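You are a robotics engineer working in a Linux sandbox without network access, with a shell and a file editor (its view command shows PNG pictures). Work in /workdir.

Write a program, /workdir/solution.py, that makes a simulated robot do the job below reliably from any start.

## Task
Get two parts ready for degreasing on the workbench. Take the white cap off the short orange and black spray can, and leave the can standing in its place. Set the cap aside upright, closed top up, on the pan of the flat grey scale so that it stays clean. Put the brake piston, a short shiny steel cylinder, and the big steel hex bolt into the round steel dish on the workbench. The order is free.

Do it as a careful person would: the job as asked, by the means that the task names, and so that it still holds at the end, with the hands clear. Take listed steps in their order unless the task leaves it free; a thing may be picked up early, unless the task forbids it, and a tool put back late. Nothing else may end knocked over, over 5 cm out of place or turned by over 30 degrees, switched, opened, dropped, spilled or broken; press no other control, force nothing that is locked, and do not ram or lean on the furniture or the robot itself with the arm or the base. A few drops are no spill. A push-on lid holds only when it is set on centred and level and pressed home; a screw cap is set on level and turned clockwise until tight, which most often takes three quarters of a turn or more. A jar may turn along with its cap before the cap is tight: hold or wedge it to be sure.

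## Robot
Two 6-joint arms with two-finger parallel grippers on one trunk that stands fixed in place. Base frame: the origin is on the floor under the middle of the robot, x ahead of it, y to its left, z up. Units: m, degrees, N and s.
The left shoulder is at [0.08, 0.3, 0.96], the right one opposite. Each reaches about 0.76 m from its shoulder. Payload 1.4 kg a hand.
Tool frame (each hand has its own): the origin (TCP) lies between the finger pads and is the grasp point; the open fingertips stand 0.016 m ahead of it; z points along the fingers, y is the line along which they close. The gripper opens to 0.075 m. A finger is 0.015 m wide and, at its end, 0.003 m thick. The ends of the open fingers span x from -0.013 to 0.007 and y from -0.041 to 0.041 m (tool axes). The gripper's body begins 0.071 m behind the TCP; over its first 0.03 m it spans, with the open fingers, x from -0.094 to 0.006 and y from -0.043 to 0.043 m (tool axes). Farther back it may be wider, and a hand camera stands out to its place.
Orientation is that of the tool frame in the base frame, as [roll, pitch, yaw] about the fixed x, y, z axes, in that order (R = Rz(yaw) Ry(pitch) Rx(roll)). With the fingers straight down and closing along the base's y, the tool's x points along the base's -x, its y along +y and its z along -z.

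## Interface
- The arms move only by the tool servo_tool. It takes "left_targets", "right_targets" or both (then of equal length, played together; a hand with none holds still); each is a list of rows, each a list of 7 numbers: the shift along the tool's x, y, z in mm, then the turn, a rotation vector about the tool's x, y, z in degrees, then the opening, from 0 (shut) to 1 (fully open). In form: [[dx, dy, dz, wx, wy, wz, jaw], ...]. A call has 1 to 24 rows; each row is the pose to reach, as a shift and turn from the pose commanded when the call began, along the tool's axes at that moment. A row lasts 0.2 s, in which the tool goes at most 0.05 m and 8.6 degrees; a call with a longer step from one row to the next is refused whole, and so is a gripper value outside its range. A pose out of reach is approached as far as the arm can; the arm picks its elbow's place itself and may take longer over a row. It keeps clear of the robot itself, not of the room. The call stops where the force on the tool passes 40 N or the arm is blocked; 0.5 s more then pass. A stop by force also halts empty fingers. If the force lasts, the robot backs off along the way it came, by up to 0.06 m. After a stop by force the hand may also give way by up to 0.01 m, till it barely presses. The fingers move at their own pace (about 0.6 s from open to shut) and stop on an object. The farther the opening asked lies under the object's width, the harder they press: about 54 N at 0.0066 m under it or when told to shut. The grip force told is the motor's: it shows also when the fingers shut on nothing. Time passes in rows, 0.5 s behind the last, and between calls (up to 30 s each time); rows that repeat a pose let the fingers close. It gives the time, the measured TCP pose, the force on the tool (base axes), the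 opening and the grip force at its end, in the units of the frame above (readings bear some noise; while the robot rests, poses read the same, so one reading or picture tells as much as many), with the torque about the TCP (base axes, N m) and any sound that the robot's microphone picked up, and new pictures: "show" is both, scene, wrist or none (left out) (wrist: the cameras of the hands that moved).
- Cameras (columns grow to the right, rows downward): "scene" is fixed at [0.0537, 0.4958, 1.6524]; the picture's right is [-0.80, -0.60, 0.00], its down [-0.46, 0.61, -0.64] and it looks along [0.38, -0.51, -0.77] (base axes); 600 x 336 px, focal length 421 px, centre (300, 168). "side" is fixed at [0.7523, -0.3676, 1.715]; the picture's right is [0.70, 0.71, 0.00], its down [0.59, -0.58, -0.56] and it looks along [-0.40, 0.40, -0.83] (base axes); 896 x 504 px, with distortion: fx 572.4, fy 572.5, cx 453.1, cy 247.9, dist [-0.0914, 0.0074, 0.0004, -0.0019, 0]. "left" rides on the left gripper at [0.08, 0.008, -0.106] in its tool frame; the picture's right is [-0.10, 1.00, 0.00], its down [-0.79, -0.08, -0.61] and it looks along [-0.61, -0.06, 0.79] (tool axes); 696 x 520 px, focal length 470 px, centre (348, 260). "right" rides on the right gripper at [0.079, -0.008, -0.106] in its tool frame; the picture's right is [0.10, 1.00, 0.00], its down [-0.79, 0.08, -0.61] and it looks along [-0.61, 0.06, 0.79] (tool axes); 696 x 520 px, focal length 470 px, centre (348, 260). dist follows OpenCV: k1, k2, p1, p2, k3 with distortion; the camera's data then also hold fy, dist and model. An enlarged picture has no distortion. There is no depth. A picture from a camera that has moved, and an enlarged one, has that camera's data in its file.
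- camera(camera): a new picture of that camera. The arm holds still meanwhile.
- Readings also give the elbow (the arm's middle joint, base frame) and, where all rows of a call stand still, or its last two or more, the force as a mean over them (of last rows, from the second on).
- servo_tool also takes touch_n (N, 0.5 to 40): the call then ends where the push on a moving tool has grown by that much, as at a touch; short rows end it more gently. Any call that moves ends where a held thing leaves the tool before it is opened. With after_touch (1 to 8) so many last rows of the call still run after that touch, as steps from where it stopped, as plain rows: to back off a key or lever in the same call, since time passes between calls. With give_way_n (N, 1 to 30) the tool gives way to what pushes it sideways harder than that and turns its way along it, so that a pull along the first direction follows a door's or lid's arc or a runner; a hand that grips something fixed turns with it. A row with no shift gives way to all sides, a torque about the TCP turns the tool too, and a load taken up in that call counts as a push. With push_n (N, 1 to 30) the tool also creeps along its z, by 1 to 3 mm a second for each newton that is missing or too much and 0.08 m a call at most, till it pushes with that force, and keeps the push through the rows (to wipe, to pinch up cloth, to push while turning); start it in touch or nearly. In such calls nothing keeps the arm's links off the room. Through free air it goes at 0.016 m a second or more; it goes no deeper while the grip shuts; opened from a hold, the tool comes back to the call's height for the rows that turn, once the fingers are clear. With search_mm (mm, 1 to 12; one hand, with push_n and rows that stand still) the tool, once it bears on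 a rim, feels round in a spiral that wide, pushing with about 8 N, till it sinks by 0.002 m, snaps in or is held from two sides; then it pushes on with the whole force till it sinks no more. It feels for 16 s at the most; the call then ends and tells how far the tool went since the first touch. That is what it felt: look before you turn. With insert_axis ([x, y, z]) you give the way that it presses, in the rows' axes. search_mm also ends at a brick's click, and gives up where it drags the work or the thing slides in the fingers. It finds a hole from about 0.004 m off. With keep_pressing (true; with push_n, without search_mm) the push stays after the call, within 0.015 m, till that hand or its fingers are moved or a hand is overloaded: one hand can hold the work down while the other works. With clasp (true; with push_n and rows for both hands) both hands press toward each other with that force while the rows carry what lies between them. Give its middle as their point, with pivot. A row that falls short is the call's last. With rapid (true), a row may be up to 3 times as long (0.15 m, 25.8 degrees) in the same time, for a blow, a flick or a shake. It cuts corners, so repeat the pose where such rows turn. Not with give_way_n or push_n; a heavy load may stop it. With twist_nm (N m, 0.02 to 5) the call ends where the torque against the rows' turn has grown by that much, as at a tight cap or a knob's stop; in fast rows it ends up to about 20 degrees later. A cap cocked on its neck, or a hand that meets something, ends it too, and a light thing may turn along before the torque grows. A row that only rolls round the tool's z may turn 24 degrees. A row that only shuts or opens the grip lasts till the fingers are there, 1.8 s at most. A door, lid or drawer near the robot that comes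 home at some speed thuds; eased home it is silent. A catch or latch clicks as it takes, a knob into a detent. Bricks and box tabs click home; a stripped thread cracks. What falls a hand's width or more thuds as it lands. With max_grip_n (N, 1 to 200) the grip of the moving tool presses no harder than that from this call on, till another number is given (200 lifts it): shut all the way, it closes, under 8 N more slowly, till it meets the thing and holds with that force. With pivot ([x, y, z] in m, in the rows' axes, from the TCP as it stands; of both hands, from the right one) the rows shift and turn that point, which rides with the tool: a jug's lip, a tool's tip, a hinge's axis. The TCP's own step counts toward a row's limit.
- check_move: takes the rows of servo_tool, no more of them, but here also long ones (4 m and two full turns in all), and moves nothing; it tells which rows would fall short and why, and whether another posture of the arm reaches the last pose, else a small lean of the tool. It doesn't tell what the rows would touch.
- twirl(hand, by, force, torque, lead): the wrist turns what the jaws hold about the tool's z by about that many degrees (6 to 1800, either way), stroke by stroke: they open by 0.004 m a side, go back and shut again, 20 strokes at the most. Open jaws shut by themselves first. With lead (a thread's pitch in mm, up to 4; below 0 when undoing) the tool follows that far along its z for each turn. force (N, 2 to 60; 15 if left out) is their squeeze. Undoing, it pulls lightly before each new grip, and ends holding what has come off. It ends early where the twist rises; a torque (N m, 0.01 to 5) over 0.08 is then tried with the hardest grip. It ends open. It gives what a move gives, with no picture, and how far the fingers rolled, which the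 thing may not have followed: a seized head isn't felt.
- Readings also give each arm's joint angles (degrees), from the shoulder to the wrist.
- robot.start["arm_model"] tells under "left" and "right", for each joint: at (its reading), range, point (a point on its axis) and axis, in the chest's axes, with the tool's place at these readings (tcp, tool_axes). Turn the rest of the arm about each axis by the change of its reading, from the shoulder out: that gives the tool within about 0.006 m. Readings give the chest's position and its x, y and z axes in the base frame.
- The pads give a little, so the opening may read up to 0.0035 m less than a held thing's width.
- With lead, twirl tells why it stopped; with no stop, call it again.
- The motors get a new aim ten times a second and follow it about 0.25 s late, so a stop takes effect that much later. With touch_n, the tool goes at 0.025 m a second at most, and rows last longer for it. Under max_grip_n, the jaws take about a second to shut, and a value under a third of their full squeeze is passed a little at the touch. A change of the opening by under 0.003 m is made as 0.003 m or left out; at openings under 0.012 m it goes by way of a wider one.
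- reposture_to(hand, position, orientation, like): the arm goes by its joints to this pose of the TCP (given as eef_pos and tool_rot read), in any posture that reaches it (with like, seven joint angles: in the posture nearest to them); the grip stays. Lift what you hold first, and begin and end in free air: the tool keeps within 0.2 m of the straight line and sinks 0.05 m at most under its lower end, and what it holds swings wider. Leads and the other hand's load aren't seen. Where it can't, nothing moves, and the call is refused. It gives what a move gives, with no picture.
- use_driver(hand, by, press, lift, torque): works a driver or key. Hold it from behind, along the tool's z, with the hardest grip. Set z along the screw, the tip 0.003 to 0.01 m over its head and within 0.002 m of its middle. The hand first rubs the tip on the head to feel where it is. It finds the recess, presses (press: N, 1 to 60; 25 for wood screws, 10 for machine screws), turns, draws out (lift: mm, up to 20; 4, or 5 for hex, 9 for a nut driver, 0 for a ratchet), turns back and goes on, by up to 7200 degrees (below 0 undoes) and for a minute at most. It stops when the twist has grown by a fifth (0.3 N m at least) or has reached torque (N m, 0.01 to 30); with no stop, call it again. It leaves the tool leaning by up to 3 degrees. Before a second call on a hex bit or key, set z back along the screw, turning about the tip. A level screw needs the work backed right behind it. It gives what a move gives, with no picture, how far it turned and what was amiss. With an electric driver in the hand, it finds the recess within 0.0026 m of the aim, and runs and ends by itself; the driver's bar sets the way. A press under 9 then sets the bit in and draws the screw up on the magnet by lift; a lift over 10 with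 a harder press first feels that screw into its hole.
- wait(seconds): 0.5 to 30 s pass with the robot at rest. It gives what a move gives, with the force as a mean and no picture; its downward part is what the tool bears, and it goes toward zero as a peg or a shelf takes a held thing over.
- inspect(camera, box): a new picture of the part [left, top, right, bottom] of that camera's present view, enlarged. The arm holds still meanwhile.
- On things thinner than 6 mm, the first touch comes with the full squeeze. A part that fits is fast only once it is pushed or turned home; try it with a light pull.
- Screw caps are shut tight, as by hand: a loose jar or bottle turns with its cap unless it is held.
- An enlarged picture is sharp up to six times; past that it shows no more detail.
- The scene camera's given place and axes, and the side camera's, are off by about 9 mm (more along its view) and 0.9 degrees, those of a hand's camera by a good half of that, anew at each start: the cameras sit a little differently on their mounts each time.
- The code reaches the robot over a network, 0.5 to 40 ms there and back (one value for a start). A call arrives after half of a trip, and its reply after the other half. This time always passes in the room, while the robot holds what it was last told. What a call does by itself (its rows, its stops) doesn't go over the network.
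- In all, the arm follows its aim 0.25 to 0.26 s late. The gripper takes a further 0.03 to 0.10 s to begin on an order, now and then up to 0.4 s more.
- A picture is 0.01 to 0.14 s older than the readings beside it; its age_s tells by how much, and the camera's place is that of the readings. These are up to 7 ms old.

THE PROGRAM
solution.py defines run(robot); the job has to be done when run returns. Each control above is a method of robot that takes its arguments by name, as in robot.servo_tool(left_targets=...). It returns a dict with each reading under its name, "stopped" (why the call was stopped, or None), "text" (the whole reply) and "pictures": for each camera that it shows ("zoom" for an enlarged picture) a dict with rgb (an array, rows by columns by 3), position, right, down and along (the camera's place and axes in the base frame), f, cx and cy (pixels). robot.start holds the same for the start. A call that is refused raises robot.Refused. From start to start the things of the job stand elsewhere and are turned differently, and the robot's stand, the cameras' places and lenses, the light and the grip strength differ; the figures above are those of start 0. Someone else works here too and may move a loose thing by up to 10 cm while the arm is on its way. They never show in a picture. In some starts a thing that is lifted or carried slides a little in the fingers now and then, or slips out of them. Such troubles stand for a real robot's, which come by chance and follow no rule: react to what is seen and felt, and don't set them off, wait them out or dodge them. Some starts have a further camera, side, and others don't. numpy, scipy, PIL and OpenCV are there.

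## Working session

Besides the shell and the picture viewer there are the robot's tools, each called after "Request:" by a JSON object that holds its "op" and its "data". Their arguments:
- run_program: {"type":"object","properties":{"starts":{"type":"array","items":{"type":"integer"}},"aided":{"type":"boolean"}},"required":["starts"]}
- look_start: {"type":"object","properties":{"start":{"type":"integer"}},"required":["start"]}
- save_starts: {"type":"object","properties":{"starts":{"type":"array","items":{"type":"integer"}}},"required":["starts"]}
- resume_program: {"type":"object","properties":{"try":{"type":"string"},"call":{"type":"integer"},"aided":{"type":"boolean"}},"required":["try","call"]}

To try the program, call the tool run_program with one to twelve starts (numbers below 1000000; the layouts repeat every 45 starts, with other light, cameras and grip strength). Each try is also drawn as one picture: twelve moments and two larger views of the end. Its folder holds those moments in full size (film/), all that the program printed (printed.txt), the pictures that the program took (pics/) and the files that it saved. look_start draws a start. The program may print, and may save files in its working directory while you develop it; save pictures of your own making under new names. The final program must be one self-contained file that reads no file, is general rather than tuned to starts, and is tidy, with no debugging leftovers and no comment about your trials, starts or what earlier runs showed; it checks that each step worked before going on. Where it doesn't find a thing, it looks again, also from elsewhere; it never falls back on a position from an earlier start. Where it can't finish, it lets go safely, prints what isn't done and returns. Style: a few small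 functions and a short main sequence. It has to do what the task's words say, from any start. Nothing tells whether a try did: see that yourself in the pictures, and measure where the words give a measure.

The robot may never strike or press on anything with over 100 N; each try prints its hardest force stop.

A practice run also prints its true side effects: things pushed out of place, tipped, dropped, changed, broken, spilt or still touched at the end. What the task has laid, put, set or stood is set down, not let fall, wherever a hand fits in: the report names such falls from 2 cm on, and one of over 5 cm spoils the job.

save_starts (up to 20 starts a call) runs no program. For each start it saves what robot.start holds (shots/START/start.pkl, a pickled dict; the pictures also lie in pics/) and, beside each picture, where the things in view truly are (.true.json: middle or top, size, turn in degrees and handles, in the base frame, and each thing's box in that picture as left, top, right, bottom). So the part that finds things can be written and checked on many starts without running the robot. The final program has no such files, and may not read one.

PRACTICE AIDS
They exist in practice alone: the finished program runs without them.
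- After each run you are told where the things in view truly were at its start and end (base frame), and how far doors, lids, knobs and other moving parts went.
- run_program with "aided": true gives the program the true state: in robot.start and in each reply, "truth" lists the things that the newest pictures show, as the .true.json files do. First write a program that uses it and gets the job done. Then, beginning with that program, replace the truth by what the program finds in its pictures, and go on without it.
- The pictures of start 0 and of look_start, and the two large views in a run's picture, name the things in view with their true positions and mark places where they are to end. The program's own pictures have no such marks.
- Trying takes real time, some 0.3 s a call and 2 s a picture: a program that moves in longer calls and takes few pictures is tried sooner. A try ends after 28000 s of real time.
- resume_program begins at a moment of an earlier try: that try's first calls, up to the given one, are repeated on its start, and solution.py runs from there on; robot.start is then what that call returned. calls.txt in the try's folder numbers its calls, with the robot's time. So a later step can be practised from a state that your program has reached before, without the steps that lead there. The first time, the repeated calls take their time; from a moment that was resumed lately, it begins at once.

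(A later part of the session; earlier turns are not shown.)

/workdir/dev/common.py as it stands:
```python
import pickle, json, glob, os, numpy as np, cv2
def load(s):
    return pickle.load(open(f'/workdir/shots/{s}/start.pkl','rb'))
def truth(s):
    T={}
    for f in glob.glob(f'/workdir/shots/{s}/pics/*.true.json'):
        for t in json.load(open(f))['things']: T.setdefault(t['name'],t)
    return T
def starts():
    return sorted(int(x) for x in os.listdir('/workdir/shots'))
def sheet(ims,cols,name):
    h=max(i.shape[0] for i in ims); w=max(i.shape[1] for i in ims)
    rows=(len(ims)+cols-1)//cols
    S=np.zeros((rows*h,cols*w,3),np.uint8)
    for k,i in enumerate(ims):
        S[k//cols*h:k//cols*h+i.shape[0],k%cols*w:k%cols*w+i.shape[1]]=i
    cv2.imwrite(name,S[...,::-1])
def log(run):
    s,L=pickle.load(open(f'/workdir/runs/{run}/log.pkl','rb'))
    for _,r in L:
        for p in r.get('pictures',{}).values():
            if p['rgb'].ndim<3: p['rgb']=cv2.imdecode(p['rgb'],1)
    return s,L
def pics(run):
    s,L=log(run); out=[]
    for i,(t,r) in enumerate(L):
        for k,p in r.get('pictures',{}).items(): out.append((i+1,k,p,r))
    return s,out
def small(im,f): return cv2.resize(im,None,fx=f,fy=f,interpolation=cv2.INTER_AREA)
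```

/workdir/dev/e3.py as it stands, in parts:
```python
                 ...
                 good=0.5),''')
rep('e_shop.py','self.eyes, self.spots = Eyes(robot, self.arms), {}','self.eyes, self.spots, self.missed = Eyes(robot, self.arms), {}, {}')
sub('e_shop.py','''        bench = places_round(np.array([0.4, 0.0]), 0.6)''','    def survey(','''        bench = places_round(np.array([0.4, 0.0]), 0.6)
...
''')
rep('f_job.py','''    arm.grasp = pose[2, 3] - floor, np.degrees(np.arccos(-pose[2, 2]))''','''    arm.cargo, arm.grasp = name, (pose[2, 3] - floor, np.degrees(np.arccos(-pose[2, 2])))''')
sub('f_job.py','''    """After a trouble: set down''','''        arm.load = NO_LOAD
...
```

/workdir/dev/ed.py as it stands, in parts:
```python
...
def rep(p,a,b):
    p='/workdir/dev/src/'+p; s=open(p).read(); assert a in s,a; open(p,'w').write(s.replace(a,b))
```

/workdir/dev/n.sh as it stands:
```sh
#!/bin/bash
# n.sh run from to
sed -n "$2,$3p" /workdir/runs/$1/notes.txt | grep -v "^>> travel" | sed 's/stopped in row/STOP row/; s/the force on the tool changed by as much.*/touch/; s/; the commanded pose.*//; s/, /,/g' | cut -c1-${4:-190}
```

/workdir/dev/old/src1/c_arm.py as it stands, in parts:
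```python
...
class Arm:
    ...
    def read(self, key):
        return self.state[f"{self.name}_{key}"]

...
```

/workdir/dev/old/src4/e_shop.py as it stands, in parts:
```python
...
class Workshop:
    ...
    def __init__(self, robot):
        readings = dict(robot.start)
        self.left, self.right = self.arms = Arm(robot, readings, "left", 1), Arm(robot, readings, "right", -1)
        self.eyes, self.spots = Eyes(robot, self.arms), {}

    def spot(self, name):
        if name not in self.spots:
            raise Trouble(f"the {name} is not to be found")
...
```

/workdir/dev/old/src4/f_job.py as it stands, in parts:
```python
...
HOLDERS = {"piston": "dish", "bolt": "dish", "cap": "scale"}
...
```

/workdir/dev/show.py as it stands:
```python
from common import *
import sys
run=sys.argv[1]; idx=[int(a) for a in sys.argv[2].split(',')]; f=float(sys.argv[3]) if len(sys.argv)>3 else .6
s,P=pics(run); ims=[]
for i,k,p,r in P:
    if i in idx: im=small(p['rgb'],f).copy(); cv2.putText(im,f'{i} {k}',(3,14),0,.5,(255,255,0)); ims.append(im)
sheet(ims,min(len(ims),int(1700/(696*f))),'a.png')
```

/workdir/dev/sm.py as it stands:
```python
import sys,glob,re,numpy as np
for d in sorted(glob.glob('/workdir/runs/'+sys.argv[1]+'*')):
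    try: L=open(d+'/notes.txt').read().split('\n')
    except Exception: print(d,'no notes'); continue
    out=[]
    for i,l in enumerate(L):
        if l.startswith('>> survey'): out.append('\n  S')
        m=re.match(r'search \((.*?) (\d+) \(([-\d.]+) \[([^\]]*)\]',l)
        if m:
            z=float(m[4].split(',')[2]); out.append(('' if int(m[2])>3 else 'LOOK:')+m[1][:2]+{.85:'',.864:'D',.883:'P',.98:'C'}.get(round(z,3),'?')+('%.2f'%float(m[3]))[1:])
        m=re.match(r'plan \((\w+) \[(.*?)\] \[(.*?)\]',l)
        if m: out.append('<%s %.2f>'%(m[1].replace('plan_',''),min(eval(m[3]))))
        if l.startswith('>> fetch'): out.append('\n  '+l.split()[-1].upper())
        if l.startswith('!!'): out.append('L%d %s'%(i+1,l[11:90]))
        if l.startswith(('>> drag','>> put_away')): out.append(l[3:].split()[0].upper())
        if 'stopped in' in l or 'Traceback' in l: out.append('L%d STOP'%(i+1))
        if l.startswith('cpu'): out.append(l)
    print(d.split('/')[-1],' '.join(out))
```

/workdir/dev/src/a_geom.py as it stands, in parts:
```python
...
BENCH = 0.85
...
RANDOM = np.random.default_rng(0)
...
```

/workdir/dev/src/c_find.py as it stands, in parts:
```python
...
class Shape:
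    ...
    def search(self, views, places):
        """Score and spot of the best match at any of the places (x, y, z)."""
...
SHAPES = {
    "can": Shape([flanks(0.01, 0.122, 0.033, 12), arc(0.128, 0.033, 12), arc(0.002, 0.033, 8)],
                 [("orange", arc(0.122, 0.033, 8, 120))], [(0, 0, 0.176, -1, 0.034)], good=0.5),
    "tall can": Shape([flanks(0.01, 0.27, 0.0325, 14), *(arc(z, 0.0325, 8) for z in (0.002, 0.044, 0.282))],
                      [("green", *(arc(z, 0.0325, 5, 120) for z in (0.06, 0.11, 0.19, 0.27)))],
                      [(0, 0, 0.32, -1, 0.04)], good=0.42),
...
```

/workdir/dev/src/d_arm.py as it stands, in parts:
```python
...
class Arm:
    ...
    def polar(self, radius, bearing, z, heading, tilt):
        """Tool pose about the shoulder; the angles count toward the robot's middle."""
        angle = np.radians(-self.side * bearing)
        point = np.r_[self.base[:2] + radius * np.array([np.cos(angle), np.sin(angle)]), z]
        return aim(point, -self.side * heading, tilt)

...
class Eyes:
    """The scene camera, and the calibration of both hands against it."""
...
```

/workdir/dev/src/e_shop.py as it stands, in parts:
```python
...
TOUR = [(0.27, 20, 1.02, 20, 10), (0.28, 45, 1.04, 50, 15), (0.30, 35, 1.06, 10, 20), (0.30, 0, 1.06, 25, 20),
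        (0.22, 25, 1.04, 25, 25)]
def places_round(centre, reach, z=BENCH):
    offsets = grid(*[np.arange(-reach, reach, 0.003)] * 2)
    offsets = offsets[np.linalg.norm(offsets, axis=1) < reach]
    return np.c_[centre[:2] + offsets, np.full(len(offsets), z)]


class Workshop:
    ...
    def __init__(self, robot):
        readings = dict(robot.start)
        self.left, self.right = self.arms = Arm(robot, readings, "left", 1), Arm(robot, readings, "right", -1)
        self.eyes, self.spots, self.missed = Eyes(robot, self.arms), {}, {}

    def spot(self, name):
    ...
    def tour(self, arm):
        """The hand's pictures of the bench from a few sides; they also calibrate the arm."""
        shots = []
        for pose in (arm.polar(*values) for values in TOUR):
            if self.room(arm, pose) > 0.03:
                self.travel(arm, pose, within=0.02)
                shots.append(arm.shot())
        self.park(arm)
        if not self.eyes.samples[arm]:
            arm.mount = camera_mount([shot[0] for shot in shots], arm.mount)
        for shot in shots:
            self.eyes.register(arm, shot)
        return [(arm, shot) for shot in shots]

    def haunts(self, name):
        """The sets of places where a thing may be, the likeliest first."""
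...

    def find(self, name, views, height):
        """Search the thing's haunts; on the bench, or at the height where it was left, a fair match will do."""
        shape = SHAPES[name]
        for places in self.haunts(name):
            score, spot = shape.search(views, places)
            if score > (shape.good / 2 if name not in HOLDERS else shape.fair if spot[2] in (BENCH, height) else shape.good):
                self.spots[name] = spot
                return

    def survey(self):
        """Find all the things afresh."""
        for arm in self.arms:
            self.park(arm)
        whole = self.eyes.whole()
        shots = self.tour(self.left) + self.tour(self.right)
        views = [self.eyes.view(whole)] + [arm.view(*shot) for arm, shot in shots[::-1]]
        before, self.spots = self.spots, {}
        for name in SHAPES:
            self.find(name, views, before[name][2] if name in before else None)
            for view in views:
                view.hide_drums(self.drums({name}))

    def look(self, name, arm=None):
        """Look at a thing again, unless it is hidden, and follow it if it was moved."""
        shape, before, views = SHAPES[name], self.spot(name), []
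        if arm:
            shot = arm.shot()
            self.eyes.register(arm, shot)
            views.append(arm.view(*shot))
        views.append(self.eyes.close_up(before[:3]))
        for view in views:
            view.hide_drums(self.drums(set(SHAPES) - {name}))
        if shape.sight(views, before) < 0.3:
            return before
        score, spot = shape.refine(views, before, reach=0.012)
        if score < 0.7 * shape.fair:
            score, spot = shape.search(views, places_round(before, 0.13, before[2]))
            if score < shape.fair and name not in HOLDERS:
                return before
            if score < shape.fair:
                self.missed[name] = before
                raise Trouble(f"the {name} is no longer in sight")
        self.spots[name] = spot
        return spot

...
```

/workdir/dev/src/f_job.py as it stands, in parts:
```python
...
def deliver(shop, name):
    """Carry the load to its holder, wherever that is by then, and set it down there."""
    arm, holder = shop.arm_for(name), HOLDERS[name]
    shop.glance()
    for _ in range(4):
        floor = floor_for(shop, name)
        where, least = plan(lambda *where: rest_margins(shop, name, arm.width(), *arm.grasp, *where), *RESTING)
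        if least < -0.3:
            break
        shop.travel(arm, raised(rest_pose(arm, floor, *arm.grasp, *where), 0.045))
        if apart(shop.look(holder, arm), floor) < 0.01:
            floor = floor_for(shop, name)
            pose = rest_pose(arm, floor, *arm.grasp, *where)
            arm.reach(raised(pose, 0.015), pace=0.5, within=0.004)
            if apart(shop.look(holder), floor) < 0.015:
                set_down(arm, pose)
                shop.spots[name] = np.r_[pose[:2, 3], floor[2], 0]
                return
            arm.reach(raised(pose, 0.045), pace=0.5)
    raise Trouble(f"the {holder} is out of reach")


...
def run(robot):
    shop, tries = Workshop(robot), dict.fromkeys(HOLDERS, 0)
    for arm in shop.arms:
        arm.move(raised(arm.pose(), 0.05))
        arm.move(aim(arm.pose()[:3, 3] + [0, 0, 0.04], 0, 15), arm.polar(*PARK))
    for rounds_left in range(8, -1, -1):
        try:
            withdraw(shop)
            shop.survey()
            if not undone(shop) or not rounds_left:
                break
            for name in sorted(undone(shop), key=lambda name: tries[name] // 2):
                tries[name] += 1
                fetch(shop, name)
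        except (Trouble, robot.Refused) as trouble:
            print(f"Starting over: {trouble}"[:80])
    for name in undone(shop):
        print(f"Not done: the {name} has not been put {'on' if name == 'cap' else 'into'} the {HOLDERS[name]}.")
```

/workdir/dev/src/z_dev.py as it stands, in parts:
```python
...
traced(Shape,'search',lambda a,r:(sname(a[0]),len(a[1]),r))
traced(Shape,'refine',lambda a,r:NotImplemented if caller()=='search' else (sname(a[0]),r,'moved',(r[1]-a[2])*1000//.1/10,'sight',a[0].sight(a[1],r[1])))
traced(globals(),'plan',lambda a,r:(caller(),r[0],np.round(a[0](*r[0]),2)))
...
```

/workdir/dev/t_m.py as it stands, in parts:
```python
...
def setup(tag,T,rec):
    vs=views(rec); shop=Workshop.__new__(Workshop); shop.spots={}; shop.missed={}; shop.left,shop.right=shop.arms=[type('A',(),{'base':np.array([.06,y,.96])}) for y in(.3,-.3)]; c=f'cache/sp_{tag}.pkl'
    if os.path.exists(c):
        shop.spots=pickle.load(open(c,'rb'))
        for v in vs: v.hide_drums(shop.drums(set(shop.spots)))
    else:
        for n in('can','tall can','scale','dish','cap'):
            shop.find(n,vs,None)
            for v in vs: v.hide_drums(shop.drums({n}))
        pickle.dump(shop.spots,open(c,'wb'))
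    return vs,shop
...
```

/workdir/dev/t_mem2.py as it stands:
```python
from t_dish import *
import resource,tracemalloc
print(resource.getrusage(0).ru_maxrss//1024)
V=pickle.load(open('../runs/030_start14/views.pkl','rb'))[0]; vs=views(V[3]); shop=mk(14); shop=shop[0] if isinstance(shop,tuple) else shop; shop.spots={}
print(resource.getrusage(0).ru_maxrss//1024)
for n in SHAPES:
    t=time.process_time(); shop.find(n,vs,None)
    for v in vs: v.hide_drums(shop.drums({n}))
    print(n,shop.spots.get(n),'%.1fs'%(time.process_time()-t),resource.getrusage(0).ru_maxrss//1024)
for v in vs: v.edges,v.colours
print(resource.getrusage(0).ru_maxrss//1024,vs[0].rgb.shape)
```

```bash
cd /workdir/dev; sed -i "s/NotImplemented if caller()=='search' else/NotImplemented if caller() in('search','<genexpr>') else/" src/z_dev.py; ./n.sh 031_start21 262 283 200; grep -n -B3 -A12 "search (piston 2" ../runs/031_start14/notes.txt | grep -v "refine (piston.*moved.*xx" | cut -c1-170 | tail -32
```

```text
   #61 94.0 r 2 r [0.0,0.0,0.0,0.0,0.0,0.0,0.6]  -> (0.381 -0.2352 0.8831) F (-1.0 -1.0 1.9) w 0.0469  
   #62 96.2 r 8 r [-11.2,0.6,-58.9,-0.0,0.0,-0.0,0.6]  -> (0.3789 -0.2362 0.9334) F (0.3 0.0 -2.1) w 0.0469  
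>> fetch  bolt
refine (can (0.7351 [0.4966,0.0469,0.85,0.0]) moved [0.0,-1.1,0.0,0.0] sight 1.0) [63 0.0s]
refine (dish (0.6341 [0.4074,-0.2283,0.85,0.0]) moved [-0.4,-1.6,0.0,0.0] sight 0.8837) [64 0.0s]
refine (scale (0.6678 [0.4709,0.3049,0.85,-0.006]) moved [0.3,0.5,0.0,3.9] sight 1.0) [65 0.0s]
plan (plan_pick [-10.4547,39.4763,0.997,-12.0782,0.016,-0.0061] [0.98,0.8,1.0,1.82,0.99,1.11,2.12,1.76,1.14]) [65 6.7s]
   #66 104.1 r 2 r [0.0,0.0,0.0,0.0,0.0,0.0,0.6]  -> (0.3788 -0.2365 0.934) F (-0.1 0.5 -2.1) w 0.0428  
minimise (travel [0.0225,0.0,0.0,0.0]) [66 1.4s]
   #67 108.3 r 11 r [-227.1,97.4,35.0,9.6,-30.9,20.8,0.6]  -> (0.5788 -0.0909 0.9513) F (-8.4 -6.0 -2.2) w 0.0428  
   #68 109.1 r 1 r [8.5,2.3,10.5,0.6,0.6,0.2,0.6]  -> (0.5798 -0.0881 0.9371) F (-3.6 -3.1 -0.7) w 0.0428  
refine (bolt (0.4159 [0.6112,-0.0888,0.85,6.0571]) moved [3.3,2.3,0.0,23.3] sight 1.4971) [70 0.0s]
   #71 111.1 r 4 r [13.4,7.3,52.0,-0.3,-0.1,0.3,0.6]  -> (0.603 -0.0793 0.892) F (-8.4 -4.8 -1.3) w 0.0428  
      TRUE bolt [0.674,-0.057,0.858] yaw -7.0 tilt 0
   #72 111.8 r 1 r [0.4,-4.8,3.6,0.1,0.2,-0.1,0.6]  -> (0.6085 -0.0848 0.8917) F (2.1 1.2 2.0) w 0.0428  
   #73 113.2 r 4 r [16.4,-0.9,20.1,0.2,0.8,-0.6,0.6]  -> (0.6086 -0.0849 0.871) F (-4.6 -1.7 2.5) w 0.0428  
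   #74 113.9 r 1 r [2.8,-0.3,4.5,0.1,0.4,-0.0,0.6]  -> (0.609 -0.085 0.8705) F (-14.7 -6.1 2.5) w 0.0428  
   #75 114.7 r 1 r [2.7,-0.2,3.9,-0.1,0.0,0.2,0.6]  -> (0.6093 -0.0848 0.8707) F (1.0 2.3 7.4) w 0.0428  
   #76 116.0 r 2 r [0.0,0.0,0.0,0.0,0.0,0.0,0.0] {'max_grip_n': 200} -> (0.6124 -0.0838 0.8702) F (-7.8 -3.3 4.9) w 0.0  
!! TROUBLE in fetch the fingers shut beside the bolt
   #77 117.0 l 2 r [0.0,0.0,0.0,0.0,0.0,0.0,1.0]  -> (0.2174 0.3281 1.0406) F (0.3 0.5 -0.4) w 0.0751  
219-refine (piston (0.2729 [0.3668, 0.1427, 0.85, 0.0]) moved [-1.2, 2.7, 0.0, 0.0] sight 0.6471) [44 0.0s]
220-refine (piston (0.1569 [0.4325, -0.0616, 0.85, 0.0]) moved [-1.6, 2.3, 0.0, 0.0] sight 2.0) [44 0.0s]
221-refine (piston (0.0696 [0.3795, 0.024, 0.85, 0.0]) moved [-0.6, 1.0, 0.0, 0.0] sight 1.6176) [44 0.0s]
222:search (piston 2 (0.4727 [0.3727, -0.0028, 0.85, 0.0])) [44 0.2s]
223-refine (can (0.6731 [0.4289, -0.0688, 0.85, 0.0]) moved [0.5, 0.0, 0.0, 0.0] sight 1.0) [45 0.0s]
224-refine (dish (0.72 [0.4108, -0.3092, 0.85, 0.0]) moved [-0.6, 1.1, 0.0, 0.0] sight 1.0) [46 0.0s]
225-refine (scale (0.6067 [0.4609, 0.1982, 0.85, 0.0024]) moved [0.3, -0.3, 0.0, 2.4] sight 0.8125) [47 0.0s]
226-plan (plan_pick [-26.4643, 46.5847, 0.9894, -36.4639, 0.0233, -0.0192] [1.0, 0.77, 0.99, 0.99, 0.99, 3.15, 1.1, 1.87, 1.01]) [47 6.1s]
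227-   #48 84.1 r 2 r [0.0,0.0,0.0,0.0,0.0,0.0,0.9]  -> (0.3694 0.0461 0.9323) F (-2.7 -4.5 -0.3) w 0.063  
228->> travel  right
229-   #49 85.2 r 2 r [3.2,-29.8,-6.4,1.3,2.0,1.2,0.9]  -> (0.3528 0.0217 0.9276) F (0.8 1.6 -0.9) w 0.063  
230-refine (piston (0.4389 [0.3626, -0.0163, 0.85, 0.0]) moved [-10.1, -13.5, 0.0, 0.0] sight 1.7647) [51 0.0s]
231-refine (can (0.6895 [0.4289, -0.0681, 0.85, 0.0]) moved [0.0, 0.7, 0.0, 0.0] sight 1.0) [52 0.0s]
232-refine (dish (0.7222 [0.4111, -0.3082, 0.85, 0.0]) moved [0.3, 1.0, 0.0, 0.0] sight 1.0) [53 0.0s]
233-refine (scale (0.7413 [0.46, 0.2021, 0.85, -0.0016]) moved [-1.0, 3.9, 0.0, -4.0] sight 0.7708) [54 0.0s]
234-plan (plan_pick [-27.6056, 42.123, 0.9875, 63.3782, 0.0121, 0.0276] [1.0, 0.79, 0.99, 1.02, 0.99, 3.98, 1.08, 1.95, 1.0]) [54 6.9s]
```

```bash
cd /workdir/dev; grep -n "TRUE piston" ../runs/031_start14/notes.txt | head -4; sed -n 205,218p ../runs/031_start14/notes.txt | cut -c1-150; sed -n 235,246p ../runs/031_start14/notes.txt | cut -c1-150; python show.py 031_start14 43,44,50,51,57,58 0.7
```

```text
4:      TRUE piston [0.408, 0.025, 0.865] yaw -178.0 tilt 0
206:      TRUE piston [0.385, -0.004, 0.865] yaw -177.0 tilt 0
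207:      TRUE piston [0.381, -0.009, 0.865] yaw -176.0 tilt 0
208:      TRUE piston [0.374, -0.017, 0.865] yaw -176.0 tilt 0
   #42 76.1 r 17 r [-30.9,393.7,137.2,8.0,-22.8,11.1,0.8]  -> (0.369 0.0461 0.932) F (-3.8 -7.4 -1.3) w 0.063  
      TRUE piston [0.385, -0.004, 0.865] yaw -177.0 tilt 0
      TRUE piston [0.381, -0.009, 0.865] yaw -176.0 tilt 0
      TRUE piston [0.374, -0.017, 0.865] yaw -176.0 tilt 0
refine (piston (0.0789 [0.3893, 0.0259, 0.85, 0.0]) moved [-6.7, 1.8, 0.0, 0.0] sight 1.8824) [44 0.0s]
refine (piston (0.4727 [0.3727, -0.0028, 0.85, 0.0]) moved [-4.4, 1.1, 0.0, 0.0] sight 1.8824) [44 0.0s]
refine (piston (0.2025 [0.4937, 0.0975, 0.85, 0.0]) moved [-0.4, -0.6, 0.0, 0.0] sight 1.6471) [44 0.0s]
refine (piston (0.0709 [0.3848, -0.0421, 0.85, 0.0]) moved [-1.2, 3.9, 0.0, 0.0] sight 2.0) [44 0.0s]
refine (piston (0.081 [0.4718, 0.0955, 0.85, 0.0]) moved [4.8, 0.5, 0.0, 0.0] sight 1.8824) [44 0.0s]
refine (piston (0.0806 [0.5191, 0.0556, 0.85, 0.0]) moved [4.0, 2.5, 0.0, 0.0] sight 2.0) [44 0.0s]
refine (piston (0.1231 [0.4223, -0.0823, 0.85, 0.0]) moved [6.3, -6.3, 0.0, 0.0] sight 2.0) [44 0.0s]
refine (piston (0.2738 [0.3615, -0.0192, 0.85, 0.0]) moved [-0.6, -0.2, 0.0, 0.0] sight 1.6765) [44 0.0s]
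refine (piston (0.1783 [0.4384, -0.042, 0.85, 0.0]) moved [1.4, 1.0, 0.0, 0.0] sight 2.0) [44 0.0s]
refine (piston (0.4727 [0.3727, -0.0028, 0.85, 0.0]) moved [1.6, -4.8, 0.0, 0.0] sight 1.8824) [44 0.0s]
   #55 94.1 r 2 r [0.0,0.0,0.0,0.0,0.0,0.0,0.9]  -> (0.3529 0.0214 0.9276) F (0.8 3.2 0.2) w 0.063  
>> travel  right
   #56 95.0 r 2 r [-4.4,-17.0,-8.4,0.1,4.9,2.3,0.9]  -> (0.3438 0.0102 0.9378) F (1.4 6.4 0.2) w 0.063  
refine (piston (0.6289 [0.3624, -0.0185, 0.85, 0.0]) moved [-0.2, -2.3, 0.0, 0.0] sight 1.9118) [58 0.0s]
   #59 97.1 r 4 r [10.8,-7.3,51.7,0.4,0.0,-0.1,0.9]  -> (0.364 -0.0079 0.8989) F (0.6 1.3 1.2) w 0.063  
   #60 97.8 r 1 r [4.5,0.9,5.4,0.2,-0.1,-1.2,0.9]  -> (0.3642 -0.0082 0.893) F (-0.4 1.2 1.3) w 0.063  
   #61 99.0 r 3 r [8.6,0.8,17.8,0.1,-0.2,0.0,0.9]  -> (0.3693 -0.0085 0.8748) F (-1.3 0.2 1.4) w 0.063  
   #62 100.3 r 2 r [0.0,0.0,0.0,0.0,0.0,0.0,0.0] {'max_grip_n': 200} -> (0.3685 -0.0088 0.8726) F (0.6 1.2 2.6) w 0.033  
   #63 101.7 r 4 r [-29.7,1.0,-43.7,0.0,0.0,0.0,0.0]  -> (0.3618 -0.0115 0.91) F (0.8 -0.9 -2.5) w 0.033  
      TRUE piston [0.368, -0.022, 0.902] yaw -177.0 tilt 2
   #64 102.6 r 2 r [-8.3,5.2,-12.8,-1.8,-0.7,1.2,0.0]  -> (0.3624 -0.0049 0.9254) F (3.1 4.3 -2.2) w 0.033  
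      TRUE piston [0.369, -0.015, 0.917] yaw -177.0 tilt 0
```

View /workdir/dev/a.png

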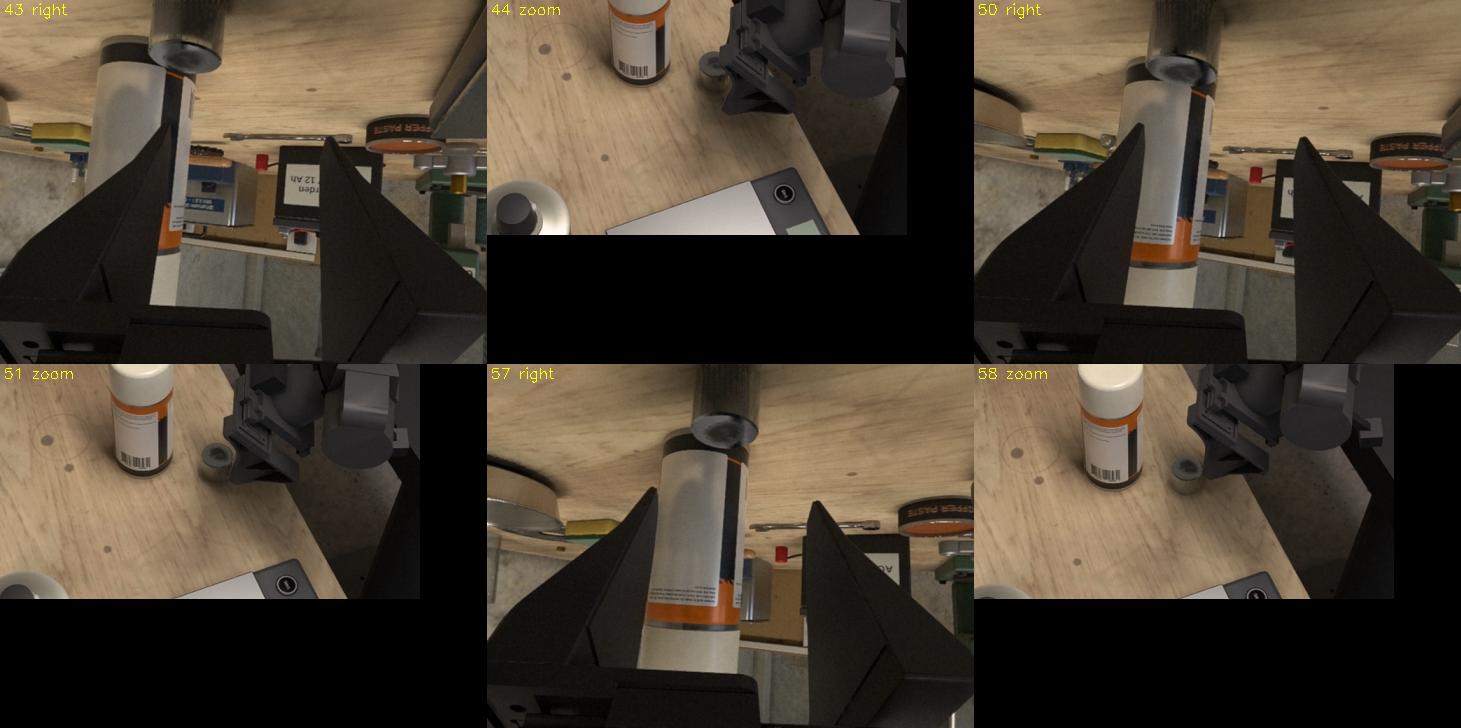

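```bash
cd /workdir/dev; cat > e5.py <<'EOF'
from ed import *
rep('e_shop.py','''        self.eyes, self.spots, self.missed = Eyes(robot, self.arms), {}, {}
''','''        self.eyes, self.spots = Eyes(robot, self.arms), {}
        self.placed = {}                # the heights at which things have been set down
        self.missed = {}                # the spots at which a close look found nothing
''')
rep('e_shop.py','''    def find(self, name, views, height):
        """Search the thing's haunts; on the bench, or at the height where it was left, a fair match will do."""
        shape = SHAPES[name]
        for places in self.haunts(name):
            score, spot = shape.search(views, places)
            if score > (shape.good / 2 if name not in HOLDERS else shape.fair if spot[2] in (BENCH, height) else shape.good):
''','''    def find(self, name, views):
        """Search the thing's haunts; on the bench, or where it was set down, a fair match will do."""
        shape = SHAPES[name]
        for places in self.haunts(name):
            score, spot = shape.search(views, places)
            needed = shape.fair if spot[2] in (BENCH, self.placed.get(name)) else shape.good
            if score > (needed if name in HOLDERS else shape.good / 2):
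''')
rep('e_shop.py','''        before, self.spots = self.spots, {}
        for name in SHAPES:
            self.find(name, views, before[name][2] if name in before else None)
''','''        self.spots = {}
        for name in SHAPES:
            self.find(name, views)
''')
rep('e_shop.py','''        """The hand's pictures of the bench from a few sides; they also calibrate the arm."""
        shots = []
        for pose in (arm.polar(*values) for values in TOUR):
''','''        """The hand's pictures of the bench from a few sides, never quite the same; they also calibrate the arm."""
        shots, stray = [], np.array([0, 6, 0, 15, 5]) * bool(self.spots)
        for pose in (arm.polar(*values + RANDOM.uniform(-stray, stray)) for values in TOUR):
''')
rep('e_shop.py','def look(self, name, arm=None):','def look(self, name, arm=None, reach=0.13):')
rep('e_shop.py','places_round(before, 0.13, before[2])','places_round(before, reach, before[2])')
rep('f_job.py','''                shop.spots[name] = np.r_[pose[:2, 3], floor[2], 0]
                return
''','''                shop.spots[name], shop.placed[name] = np.r_[pose[:2, 3], floor[2], 0], floor[2]
                return shop.look(name, arm, reach=0.025)
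''')
rep('f_job.py','''the {HOLDERS[name]}.")
''','''the {HOLDERS[name]}.")
    if "can" not in shop.spots:
        print("Not done: the can is not seen standing.")
''')
EOF
python e5.py; sed -i 's/shop.find(n,vs,None)/shop.find(n,vs)/; s/shop.missed={};/shop.missed={}; shop.placed={};/' t_m.py t_mem2.py; ./mk.sh z_dev.py; python - <<'EOF'
s=open('/workdir/dev/sm.py').read()
s=s.replace("        if l.startswith('>> fetch')","""        m=re.match(r'refine \\((piston|bolt|cap) \\(([-\\d.]+) \\[([^\\]]*)\\]',l)
        if m: out.append('l%s'%('%.2f'%float(m[2]))[1:])
        if l.startswith('>> fetch')""")
s=s.replace("out.append('\\n  '+l.split()[-1].upper())","out.append('| '+l.split()[-1].upper())").replace("out.append('\\n  S')","out.append('|| S')").replace("'<%s %.2f>'%(m[1].replace('plan_',''),min(eval(m[3])))","'%s%.1f'%(m[1].replace('plan_','')[:4],min(eval(m[3])))").replace("if l.startswith('cpu'): out.append(l)","if l.startswith('cpu'): out.append('#'+l.split()[-1])")
open('/workdir/dev/sm.py','w').write(s)
EOF
```

```text
(no output)
```

Request:
{"op": "run_program", "data": {"starts": [45,49,50,51,53,27], "aided": true}}

```text
start 45: the program ran to its end; ended at 242 s after 190 calls; force stops 0; side effects: none; picture: runs/032_start45/film.png
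truly, at the start (base frame, m): small capped brake cleaner can middle [0.576, 0.115, 0.931], turned -48.0 degrees; lid middle [0.576, 0.115, 1.003], turned -48.0 degrees; scale pan top [0.52, 0.3, 0.883], turned -90.0 degrees; brake piston middle [0.46, 0.07, 0.865], turned -116.0 degrees; steel parts dish middle [0.436, -0.203, 0.871], turned -1.0 degrees; M10 hex bolt middle [0.633, -0.09, 0.858], turned -172.0 degrees; scale tare key middle [0.42, 0.247, 0.879], slid to -0.0 (shut 0.0, open 0.002); parts scale middle [0.495, 0.3, 0.866], turned -90.0 degrees; sponge middle [0.68, -0.255, 0.866]; brake cleaner can middle [0.67, 0.315, 0.996], turned -90.0 degrees; copper paste tin middle [0.675, 0.21, 0.863], turned -90.0 degrees; left workbench drawer middle [0.675, 0.339, 0.724], slid to 0.0 (shut 0.0, open 0.685); brake disc middle [0.72, -0.42, 0.852], turned -90.0 degrees; middle workbench drawer middle [0.675, -0.1, 0.724], slid to 0.0 (shut 0.0, open 0.685)
truly, at the end (base frame, m): small capped brake cleaner can middle [0.574, 0.12, 0.931], turned -46.0 degrees; lid middle [0.519, 0.299, 0.906], turned -25.0 degrees; scale pan top [0.52, 0.3, 0.883], turned -90.0 degrees; brake piston middle [0.408, -0.193, 0.879], turned -174.0 degrees; steel parts dish middle [0.436, -0.203, 0.871], turned -1.0 degrees; M10 hex bolt middle [0.455, -0.2, 0.872], turned -97.0 degrees; scale tare key middle [0.42, 0.247, 0.879], slid to -0.0 (shut 0.0, open 0.002); parts scale middle [0.495, 0.3, 0.866], turned -90.0 degrees; brake cleaner can middle [0.67, 0.315, 0.996], turned -90.0 degrees
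truly, parts that move: scale tare key slides from 0 (shut) to 2 (open) mm: -0 at the start, -0 to -0 on the way, -0 at the end; left workbench drawer slides from 0 (shut) to 685 (open) mm: 0 at the start, 0 to 0 on the way, 0 at the end; middle workbench drawer slides from 0 (shut) to 685 (open) mm: 0 at the start, 0 to 0 on the way, 0 at the end; bench can spray button slides from 0 (shut) to 3 (open) mm: -0 at the start, -0 to -0 on the way, -0 at the end; right workbench drawer slides from 0 (shut) to 685 (open) mm: 0 at the start, 0 to 0 on the way, 0 at the end; bronze bush slides from 0 (shut) to 26 (open) mm: 0 at the start, 0 to 0 on the way, 0 at the end

start 49: the program ran to its end; ended at 232 s after 191 calls; force stops 0; side effects: none; picture: runs/032_start49/film.png
truly, at the start (base frame, m): small capped brake cleaner can middle [0.487, 0.115, 0.931], turned 85.0 degrees; lid middle [0.487, 0.115, 1.003], turned 85.0 degrees; scale pan top [0.57, 0.25, 0.883], turned -90.0 degrees; brake piston middle [0.612, -0.005, 0.865], turned -132.0 degrees; steel parts dish middle [0.529, -0.265, 0.871], turned -52.0 degrees; M10 hex bolt middle [0.611, -0.087, 0.858], turned 50.0 degrees; parts scale middle [0.545, 0.25, 0.866], turned -90.0 degrees; sponge middle [0.73, -0.305, 0.866]; brake cleaner can middle [0.72, 0.265, 0.996], turned -90.0 degrees; copper paste tin middle [0.725, 0.16, 0.863], turned -90.0 degrees; left workbench drawer middle [0.725, 0.289, 0.724], slid to 0.0 (shut 0.0, open 0.685); middle workbench drawer middle [0.725, -0.15, 0.724], slid to 0.0 (shut 0.0, open 0.685); brake disc middle [0.77, -0.47, 0.852], turned -90.0 degrees; bench can spray button middle [0.72, 0.265, 1.153], slid to -0.0 (shut 0.0, open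 0.003); red workshop rag middle [0.8, 0.454, 0.855], its own corners [[0.67, 0.579, 0.853], [0.672, 0.332, 0.855], [0.929, 0.333, 0.853], [0.93, 0.58, 0.854]], 97% lying open; wire brush middle [0.825, -0.21, 0.87], turned -90.0 degrees
truly, at the end (base frame, m): small capped brake cleaner can middle [0.484, 0.114, 0.931], turned 86.0 degrees; lid middle [0.569, 0.243, 0.906], turned 96.0 degrees; scale pan top [0.57, 0.25, 0.883], turned -90.0 degrees; brake piston middle [0.552, -0.245, 0.879], turned -132.0 degrees; steel parts dish middle [0.529, -0.265, 0.871], turned -52.0 degrees; M10 hex bolt middle [0.505, -0.276, 0.872], turned -56.0 degrees; scale tare key middle [0.47, 0.197, 0.879], slid to -0.0 (shut 0.0, open 0.002); parts scale middle [0.545, 0.25, 0.866], turned -90.0 degrees
truly, parts that move: left workbench drawer slides from 0 (shut) to 685 (open) mm: 0 at the start, 0 to 0 on the way, 0 at the end; middle workbench drawer slides from 0 (shut) to 685 (open) mm: 0 at the start, 0 to 0 on the way, 0 at the end; bench can spray button slides from 0 (shut) to 3 (open) mm: -0 at the start, -0 to -0 on the way, -0 at the end; scale tare key slides from 0 (shut) to 2 (open) mm: -0 at the start, -0 to -0 on the way, -0 at the end; right workbench drawer slides from 0 (shut) to 685 (open) mm: 0 at the start, 0 to 0 on the way, 0 at the end; bronze bush slides from 0 (shut) to 26 (open) mm: 0 at the start, 0 to 0 on the way, 0 at the end

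start 50: the program ran to its end; ended at 246 s after 194 calls; force stops 0; side effects: none; picture: runs/032_start50/film.png
truly, at the start (base frame, m): small capped brake cleaner can middle [0.452, 0.1, 0.931], turned -118.0 degrees; lid middle [0.452, 0.1, 1.003], turned -118.0 degrees; scale pan top [0.47, 0.25, 0.883], turned -90.0 degrees; brake piston middle [0.569, -0.06, 0.865], turned -51.0 degrees; steel parts dish middle [0.41, -0.272, 0.871], turned -37.0 degrees; M10 hex bolt middle [0.446, -0.116, 0.858], turned -147.0 degrees; scale tare key middle [0.37, 0.197, 0.879], slid to -0.0 (shut 0.0, open 0.002); sponge middle [0.63, -0.305, 0.866]; parts scale middle [0.445, 0.25, 0.866], turned -90.0 degrees; wire brush middle [0.725, -0.21, 0.87], turned -90.0 degrees; brake disc middle [0.67, -0.47, 0.852], turned -90.0 degrees; float bowl middle [0.8, -0.278, 0.867], turned -80.0 degrees; front sprocket middle [0.8, -0.17, 0.854], turned -90.0 degrees; brake cleaner can middle [0.62, 0.265, 0.996], turned -90.0 degrees; copper paste tin middle [0.625, 0.16, 0.863], turned -90.0 degrees; left workbench drawer middle [0.625, 0.289, 0.724], slid to 0.0 (shut 0.0, open 0.685)
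truly, at the end (base frame, m): small capped brake cleaner can middle [0.445, 0.104, 0.931], turned -117.0 degrees; lid middle [0.465, 0.255, 0.906], turned -111.0 degrees; scale pan top [0.47, 0.25, 0.883], turned -90.0 degrees; brake piston middle [0.441, -0.29, 0.879], turned -105.0 degrees; steel parts dish middle [0.41, -0.272, 0.871], turned -37.0 degrees; M10 hex bolt middle [0.406, -0.253, 0.872], turned -138.0 degrees; scale tare key middle [0.37, 0.197, 0.879], slid to -0.0 (shut 0.0, open 0.002); parts scale middle [0.445, 0.25, 0.866], turned -90.0 degrees; brake cleaner can middle [0.62, 0.265, 0.996], turned -90.0 degrees; bench can spray button middle [0.62, 0.265, 1.153], slid to -0.0 (shut 0.0, open 0.003); sponge middle [0.63, -0.305, 0.866]
truly, parts that move: scale tare key slides from 0 (shut) to 2 (open) mm: -0 at the start, -0 to -0 on the way, -0 at the end; left workbench drawer slides from 0 (shut) to 685 (open) mm: 0 at the start, 0 to 0 on the way, 0 at the end; bench can spray button slides from 0 (shut) to 3 (open) mm: -0 at the start, -0 to -0 on the way, -0 at the end; middle workbench drawer slides from 0 (shut) to 685 (open) mm: 0 at the start, 0 to 0 on the way, 0 at the end; right workbench drawer slides from 0 (shut) to 685 (open) mm: 0 at the start, 0 to 0 on the way, 0 at the end; bronze bush slides from 0 (shut) to 26 (open) mm: 0 at the start, 0 to 0 on the way, 0 at the end
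Starting over: the cap is no longer in sight

start 51: the program ran to its end; ended at 240 s after 189 calls; force stops 0; side effects: none; picture: runs/032_start51/film.png
truly, at the start (base frame, m): small capped brake cleaner can middle [0.479, 0.067, 0.931], turned 55.0 degrees; lid middle [0.479, 0.067, 1.003], turned 55.0 degrees; scale pan top [0.47, 0.25, 0.883], turned -90.0 degrees; brake piston middle [0.337, -0.116, 0.865], turned -75.0 degrees; steel parts dish middle [0.48, -0.264, 0.871], turned 129.0 degrees; M10 hex bolt middle [0.629, -0.131, 0.858], turned 113.0 degrees; scale tare key middle [0.37, 0.197, 0.879], slid to -0.0 (shut 0.0, open 0.002); parts scale middle [0.445, 0.25, 0.866], turned -90.0 degrees; sponge middle [0.63, -0.305, 0.866]; brake cleaner can middle [0.62, 0.265, 0.996], turned -90.0 degrees; copper paste tin middle [0.625, 0.16, 0.863], turned -90.0 degrees; left workbench drawer middle [0.625, 0.289, 0.724], slid to 0.0 (shut 0.0, open 0.685); middle workbench drawer middle [0.625, -0.15, 0.724], slid to 0.0 (shut 0.0, open 0.685); brake disc middle [0.67, -0.47, 0.852], turned -90.0 degrees; bench can spray button middle [0.62, 0.265, 1.153], slid to -0.0 (shut 0.0, open 0.003); wire brush middle [0.725, -0.21, 0.87], turned -90.0 degrees
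truly, at the end (base frame, m): small capped brake cleaner can middle [0.472, 0.068, 0.931], turned 55.0 degrees; lid middle [0.473, 0.245, 0.906], turned 87.0 degrees; scale pan top [0.47, 0.25, 0.883], turned -90.0 degrees; brake piston middle [0.444, -0.267, 0.879], turned -99.0 degrees; steel parts dish middle [0.48, -0.264, 0.871], turned 129.0 degrees; M10 hex bolt middle [0.503, -0.254, 0.872], turned -104.0 degrees; scale tare key middle [0.37, 0.197, 0.879], slid to -0.0 (shut 0.0, open 0.002); parts scale middle [0.445, 0.25, 0.866], turned -90.0 degrees; brake cleaner can middle [0.62, 0.265, 0.996], turned -90.0 degrees; bench can spray button middle [0.62, 0.265, 1.153], slid to -0.0 (shut 0.0, open 0.003)
truly, parts that move: scale tare key slides from 0 (shut) to 2 (open) mm: -0 at the start, -0 to -0 on the way, -0 at the end; left workbench drawer slides from 0 (shut) to 685 (open) mm: 0 at the start, 0 to 0 on the way, 0 at the end; middle workbench drawer slides from 0 (shut) to 685 (open) mm: 0 at the start, 0 to 0 on the way, 0 at the end; bench can spray button slides from 0 (shut) to 3 (open) mm: -0 at the start, -0 to -0 on the way, -0 at the end; bronze bush slides from 0 (shut) to 26 (open) mm: 0 at the start, 0 to 0 on the way, 0 at the end

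start 53: the program ran to its end; ended at 238 s after 193 calls; force stops 0; side effects: none; picture: runs/032_start53/film.png
truly, at the start (base frame, m): small capped brake cleaner can middle [0.526, 0.035, 0.931], turned 15.0 degrees; lid middle [0.526, 0.035, 1.003], turned 15.0 degrees; scale pan top [0.47, 0.25, 0.883], turned -90.0 degrees; brake piston middle [0.502, -0.133, 0.865], turned -56.0 degrees; steel parts dish middle [0.456, -0.306, 0.871], turned -91.0 degrees; M10 hex bolt middle [0.645, -0.119, 0.858], turned 15.0 degrees; scale tare key middle [0.37, 0.197, 0.879], slid to -0.0 (shut 0.0, open 0.002); parts scale middle [0.445, 0.25, 0.866], turned -90.0 degrees; sponge middle [0.63, -0.305, 0.866]; brake cleaner can middle [0.62, 0.265, 0.996], turned -90.0 degrees; copper paste tin middle [0.625, 0.16, 0.863], turned -90.0 degrees; left workbench drawer middle [0.625, 0.289, 0.724], slid to 0.0 (shut 0.0, open 0.685); middle workbench drawer middle [0.625, -0.15, 0.724], slid to 0.0 (shut 0.0, open 0.685); brake disc middle [0.67, -0.47, 0.852], turned -90.0 degrees; bench can spray button middle [0.62, 0.265, 1.153], slid to -0.0 (shut 0.0, open 0.003); wire brush middle [0.725, -0.21, 0.87], turned -90.0 degrees
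truly, at the end (base frame, m): small capped brake cleaner can middle [0.522, 0.035, 0.931], turned 15.0 degrees; lid middle [0.472, 0.246, 0.906], turned 31.0 degrees; scale pan top [0.47, 0.25, 0.883], turned -90.0 degrees; brake piston middle [0.422, -0.306, 0.879], turned -75.0 degrees; steel parts dish middle [0.456, -0.306, 0.871], turned -91.0 degrees; M10 hex bolt middle [0.475, -0.297, 0.872], turned -78.0 degrees; scale tare key middle [0.37, 0.197, 0.879], slid to -0.0 (shut 0.0, open 0.002); parts scale middle [0.445, 0.25, 0.866], turned -90.0 degrees; brake cleaner can middle [0.62, 0.265, 0.996], turned -90.0 degrees; bench can spray button middle [0.62, 0.265, 1.153], slid to -0.0 (shut 0.0, open 0.003); sponge middle [0.63, -0.305, 0.866]
truly, parts that move: scale tare key slides from 0 (shut) to 2 (open) mm: -0 at the start, -0 to -0 on the way, -0 at the end; left workbench drawer slides from 0 (shut) to 685 (open) mm: 0 at the start, 0 to 0 on the way, 0 at the end; middle workbench drawer slides from 0 (shut) to 685 (open) mm: 0 at the start, 0 to 0 on the way, 0 at the end; bench can spray button slides from 0 (shut) to 3 (open) mm: -0 at the start, -0 to -0 on the way, -0 at the end

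start 27: the program ran to its end; ended at 408 s after 282 calls; force stops 0; side effects: none; picture: runs/032_start27/film.png
truly, at the start (base frame, m): small capped brake cleaner can middle [0.478, -0.038, 0.931], turned 23.0 degrees; lid middle [0.478, -0.038, 1.003], turned 23.0 degrees; scale pan top [0.47, 0.2, 0.883], turned -90.0 degrees; brake piston middle [0.406, -0.139, 0.865], turned 15.0 degrees; steel parts dish middle [0.429, -0.297, 0.871], turned 137.0 degrees; M10 hex bolt middle [0.622, -0.19, 0.858], turned 19.0 degrees; scale tare key middle [0.37, 0.147, 0.879], slid to -0.0 (shut 0.0, open 0.002); parts scale middle [0.445, 0.2, 0.866], turned -90.0 degrees; sponge middle [0.63, -0.355, 0.866]; wire brush middle [0.725, -0.26, 0.87], turned -90.0 degrees; brake cleaner can middle [0.62, 0.215, 0.996], turned -90.0 degrees; brake disc middle [0.67, -0.52, 0.852], turned -90.0 degrees; left workbench drawer middle [0.625, 0.239, 0.724], slid to 0.0 (shut 0.0, open 0.685); copper paste tin middle [0.625, 0.11, 0.863], turned -90.0 degrees; spanner middle [0.68, -0.03, 0.854], turned -90.0 degrees; float bowl middle [0.8, -0.328, 0.867], turned -80.0 degrees
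truly, at the end (base frame, m): small capped brake cleaner can middle [0.475, -0.038, 0.931], turned 23.0 degrees; lid middle [0.467, 0.207, 0.906], turned 56.0 degrees; scale pan top [0.47, 0.2, 0.883], turned -90.0 degrees; brake piston middle [0.413, -0.267, 0.879], turned -97.0 degrees; steel parts dish middle [0.429, -0.297, 0.871], turned 137.0 degrees; M10 hex bolt middle [0.412, -0.299, 0.872], turned 30.0 degrees; scale tare key middle [0.37, 0.147, 0.879], slid to -0.0 (shut 0.0, open 0.002); parts scale middle [0.445, 0.2, 0.866], turned -90.0 degrees; brake cleaner can middle [0.62, 0.215, 0.996], turned -90.0 degrees; bench can spray button middle [0.62, 0.215, 1.153], slid to -0.0 (shut 0.0, open 0.003); sponge middle [0.63, -0.355, 0.866]
truly, parts that move: scale tare key slides from 0 (shut) to 2 (open) mm: -0 at the start, -0 to -0 on the way, -0 at the end; left workbench drawer slides from 0 (shut) to 685 (open) mm: 0 at the start, 0 to 0 on the way, 0 at the end; bench can spray button slides from 0 (shut) to 3 (open) mm: -0 at the start, -0 to -0 on the way, -0 at the end; middle workbench drawer slides from 0 (shut) to 685 (open) mm: 0 at the start, 0 to 0 on the way, 0 at the end; bath timer dial turns from 0 (shut) to 90 (open) degrees: 0 at the start, 0 to 0 on the way, 0 at the end; bronze bush slides from 0 (shut) to 26 (open) mm: 0 at the start, 0 to 0 on the way, 0 at the end
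Starting over: the right hand was stopped: stopped in row 5 (right hand): the he
Starting over: the right hand was stopped: stopped in row 5 (right hand): the he
```

```bash
cd /workdir/dev; python sm.py 032
```

```text
032_start27 || S ca.65 ta.59 sc.73 di.81 caC.71 piD.30 pi.72 boD.19 bo.32 | PISTON pick0.9 l.62 L66 STOP L68 in fetch the right hand was stopped: stopped in row 5 (right hand): the held th L68 STOP || S ca.69 ta.60 sc.71 di.80 caC.68 piD.30 pi.74 boD.16 bo.35 | PISTON pick0.9 l.62 L123 STOP L125 in fetch the right hand was stopped: stopped in row 5 (right hand): the held th L125 STOP || S ca.67 ta.60 sc.71 di.78 caC.70 piD.25 pi.73 boD.21 bo.36 | BOLT pick0.7 l.35 deli1.3 l.17 LOOK:boD.48 | CAP pull0.9 deli1.0 l.35 | PISTON pick0.9 l.73 deli0.9 l.93 || S ca.68 ta.62 sc.70 di.79 caC.30 caP.81 piD.76 boD.41 #282
032_start45 || S ca.68 ta.36 sc.75 di.81 caC.68 piD.30 pi.81 boD.20 bo.58 | PISTON pick0.8 l.72 deli1.0 l.98 | BOLT pick0.8 l.59 deli1.0 l.08 LOOK:boD.52 | CAP pull0.7 deli1.0 l.60 || S ca.73 ta.43 sc.70 di.80 caC.22 caP.79 piD.88 boD.46 #190
032_start49 || S ca.71 ta.66 sc.76 di.79 caC.61 piD.26 pi.67 boD.18 bo.43 | PISTON pick0.8 l.74 deli1.0 l.63 | BOLT pick0.6 l.44 deli0.7 l.13 LOOK:boD.46 | CAP pull1.0 deli1.0 l.50 || S ca.66 ta.62 sc.70 di.77 caC.21 caP.73 piD.87 boD.35 #191
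032_start50 || S ca.65 ta.60 sc.74 di.80 caC.60 piD.38 pi.70 boD.21 bo.59 | PISTON pick0.8 l.66 deli1.0 deli1.0 l.90 | BOLT pick0.9 l.60 deli1.1 l.18 LOOK:boD.51 | CAP pull1.0 deli1.0 l.06 LOOK:caP.00 L213 in deliver the cap is no longer in sight || S ca.64 ta.63 sc.68 di.77 caC.20 caP.77 piD.87 boD.51 #194
032_start51 || S ca.63 ta.48 sc.75 di.82 caC.60 piD.29 pi.76 boD.16 bo.46 | PISTON pick1.0 l.72 deli1.0 l.91 | BOLT pick0.3 l.57 deli1.0 l.14 LOOK:boD.44 | CAP pull1.0 deli1.0 l.51 || S ca.63 ta.44 sc.71 di.78 caC.24 caP.81 piD.87 boD.44 #189
032_start53 || S ca.66 ta.54 sc.71 di.81 caC.71 piD.39 pi.77 boD.19 bo.45 | PISTON pick0.9 l.75 deli1.0 l.88 | BOLT pick0.8 l.44 deli1.0 l.09 LOOK:boD.37 | CAP pull0.9 deli1.0 l.56 || S ca.61 ta.54 sc.65 di.80 caC.24 caP.78 piD.89 boD.42 #193
```

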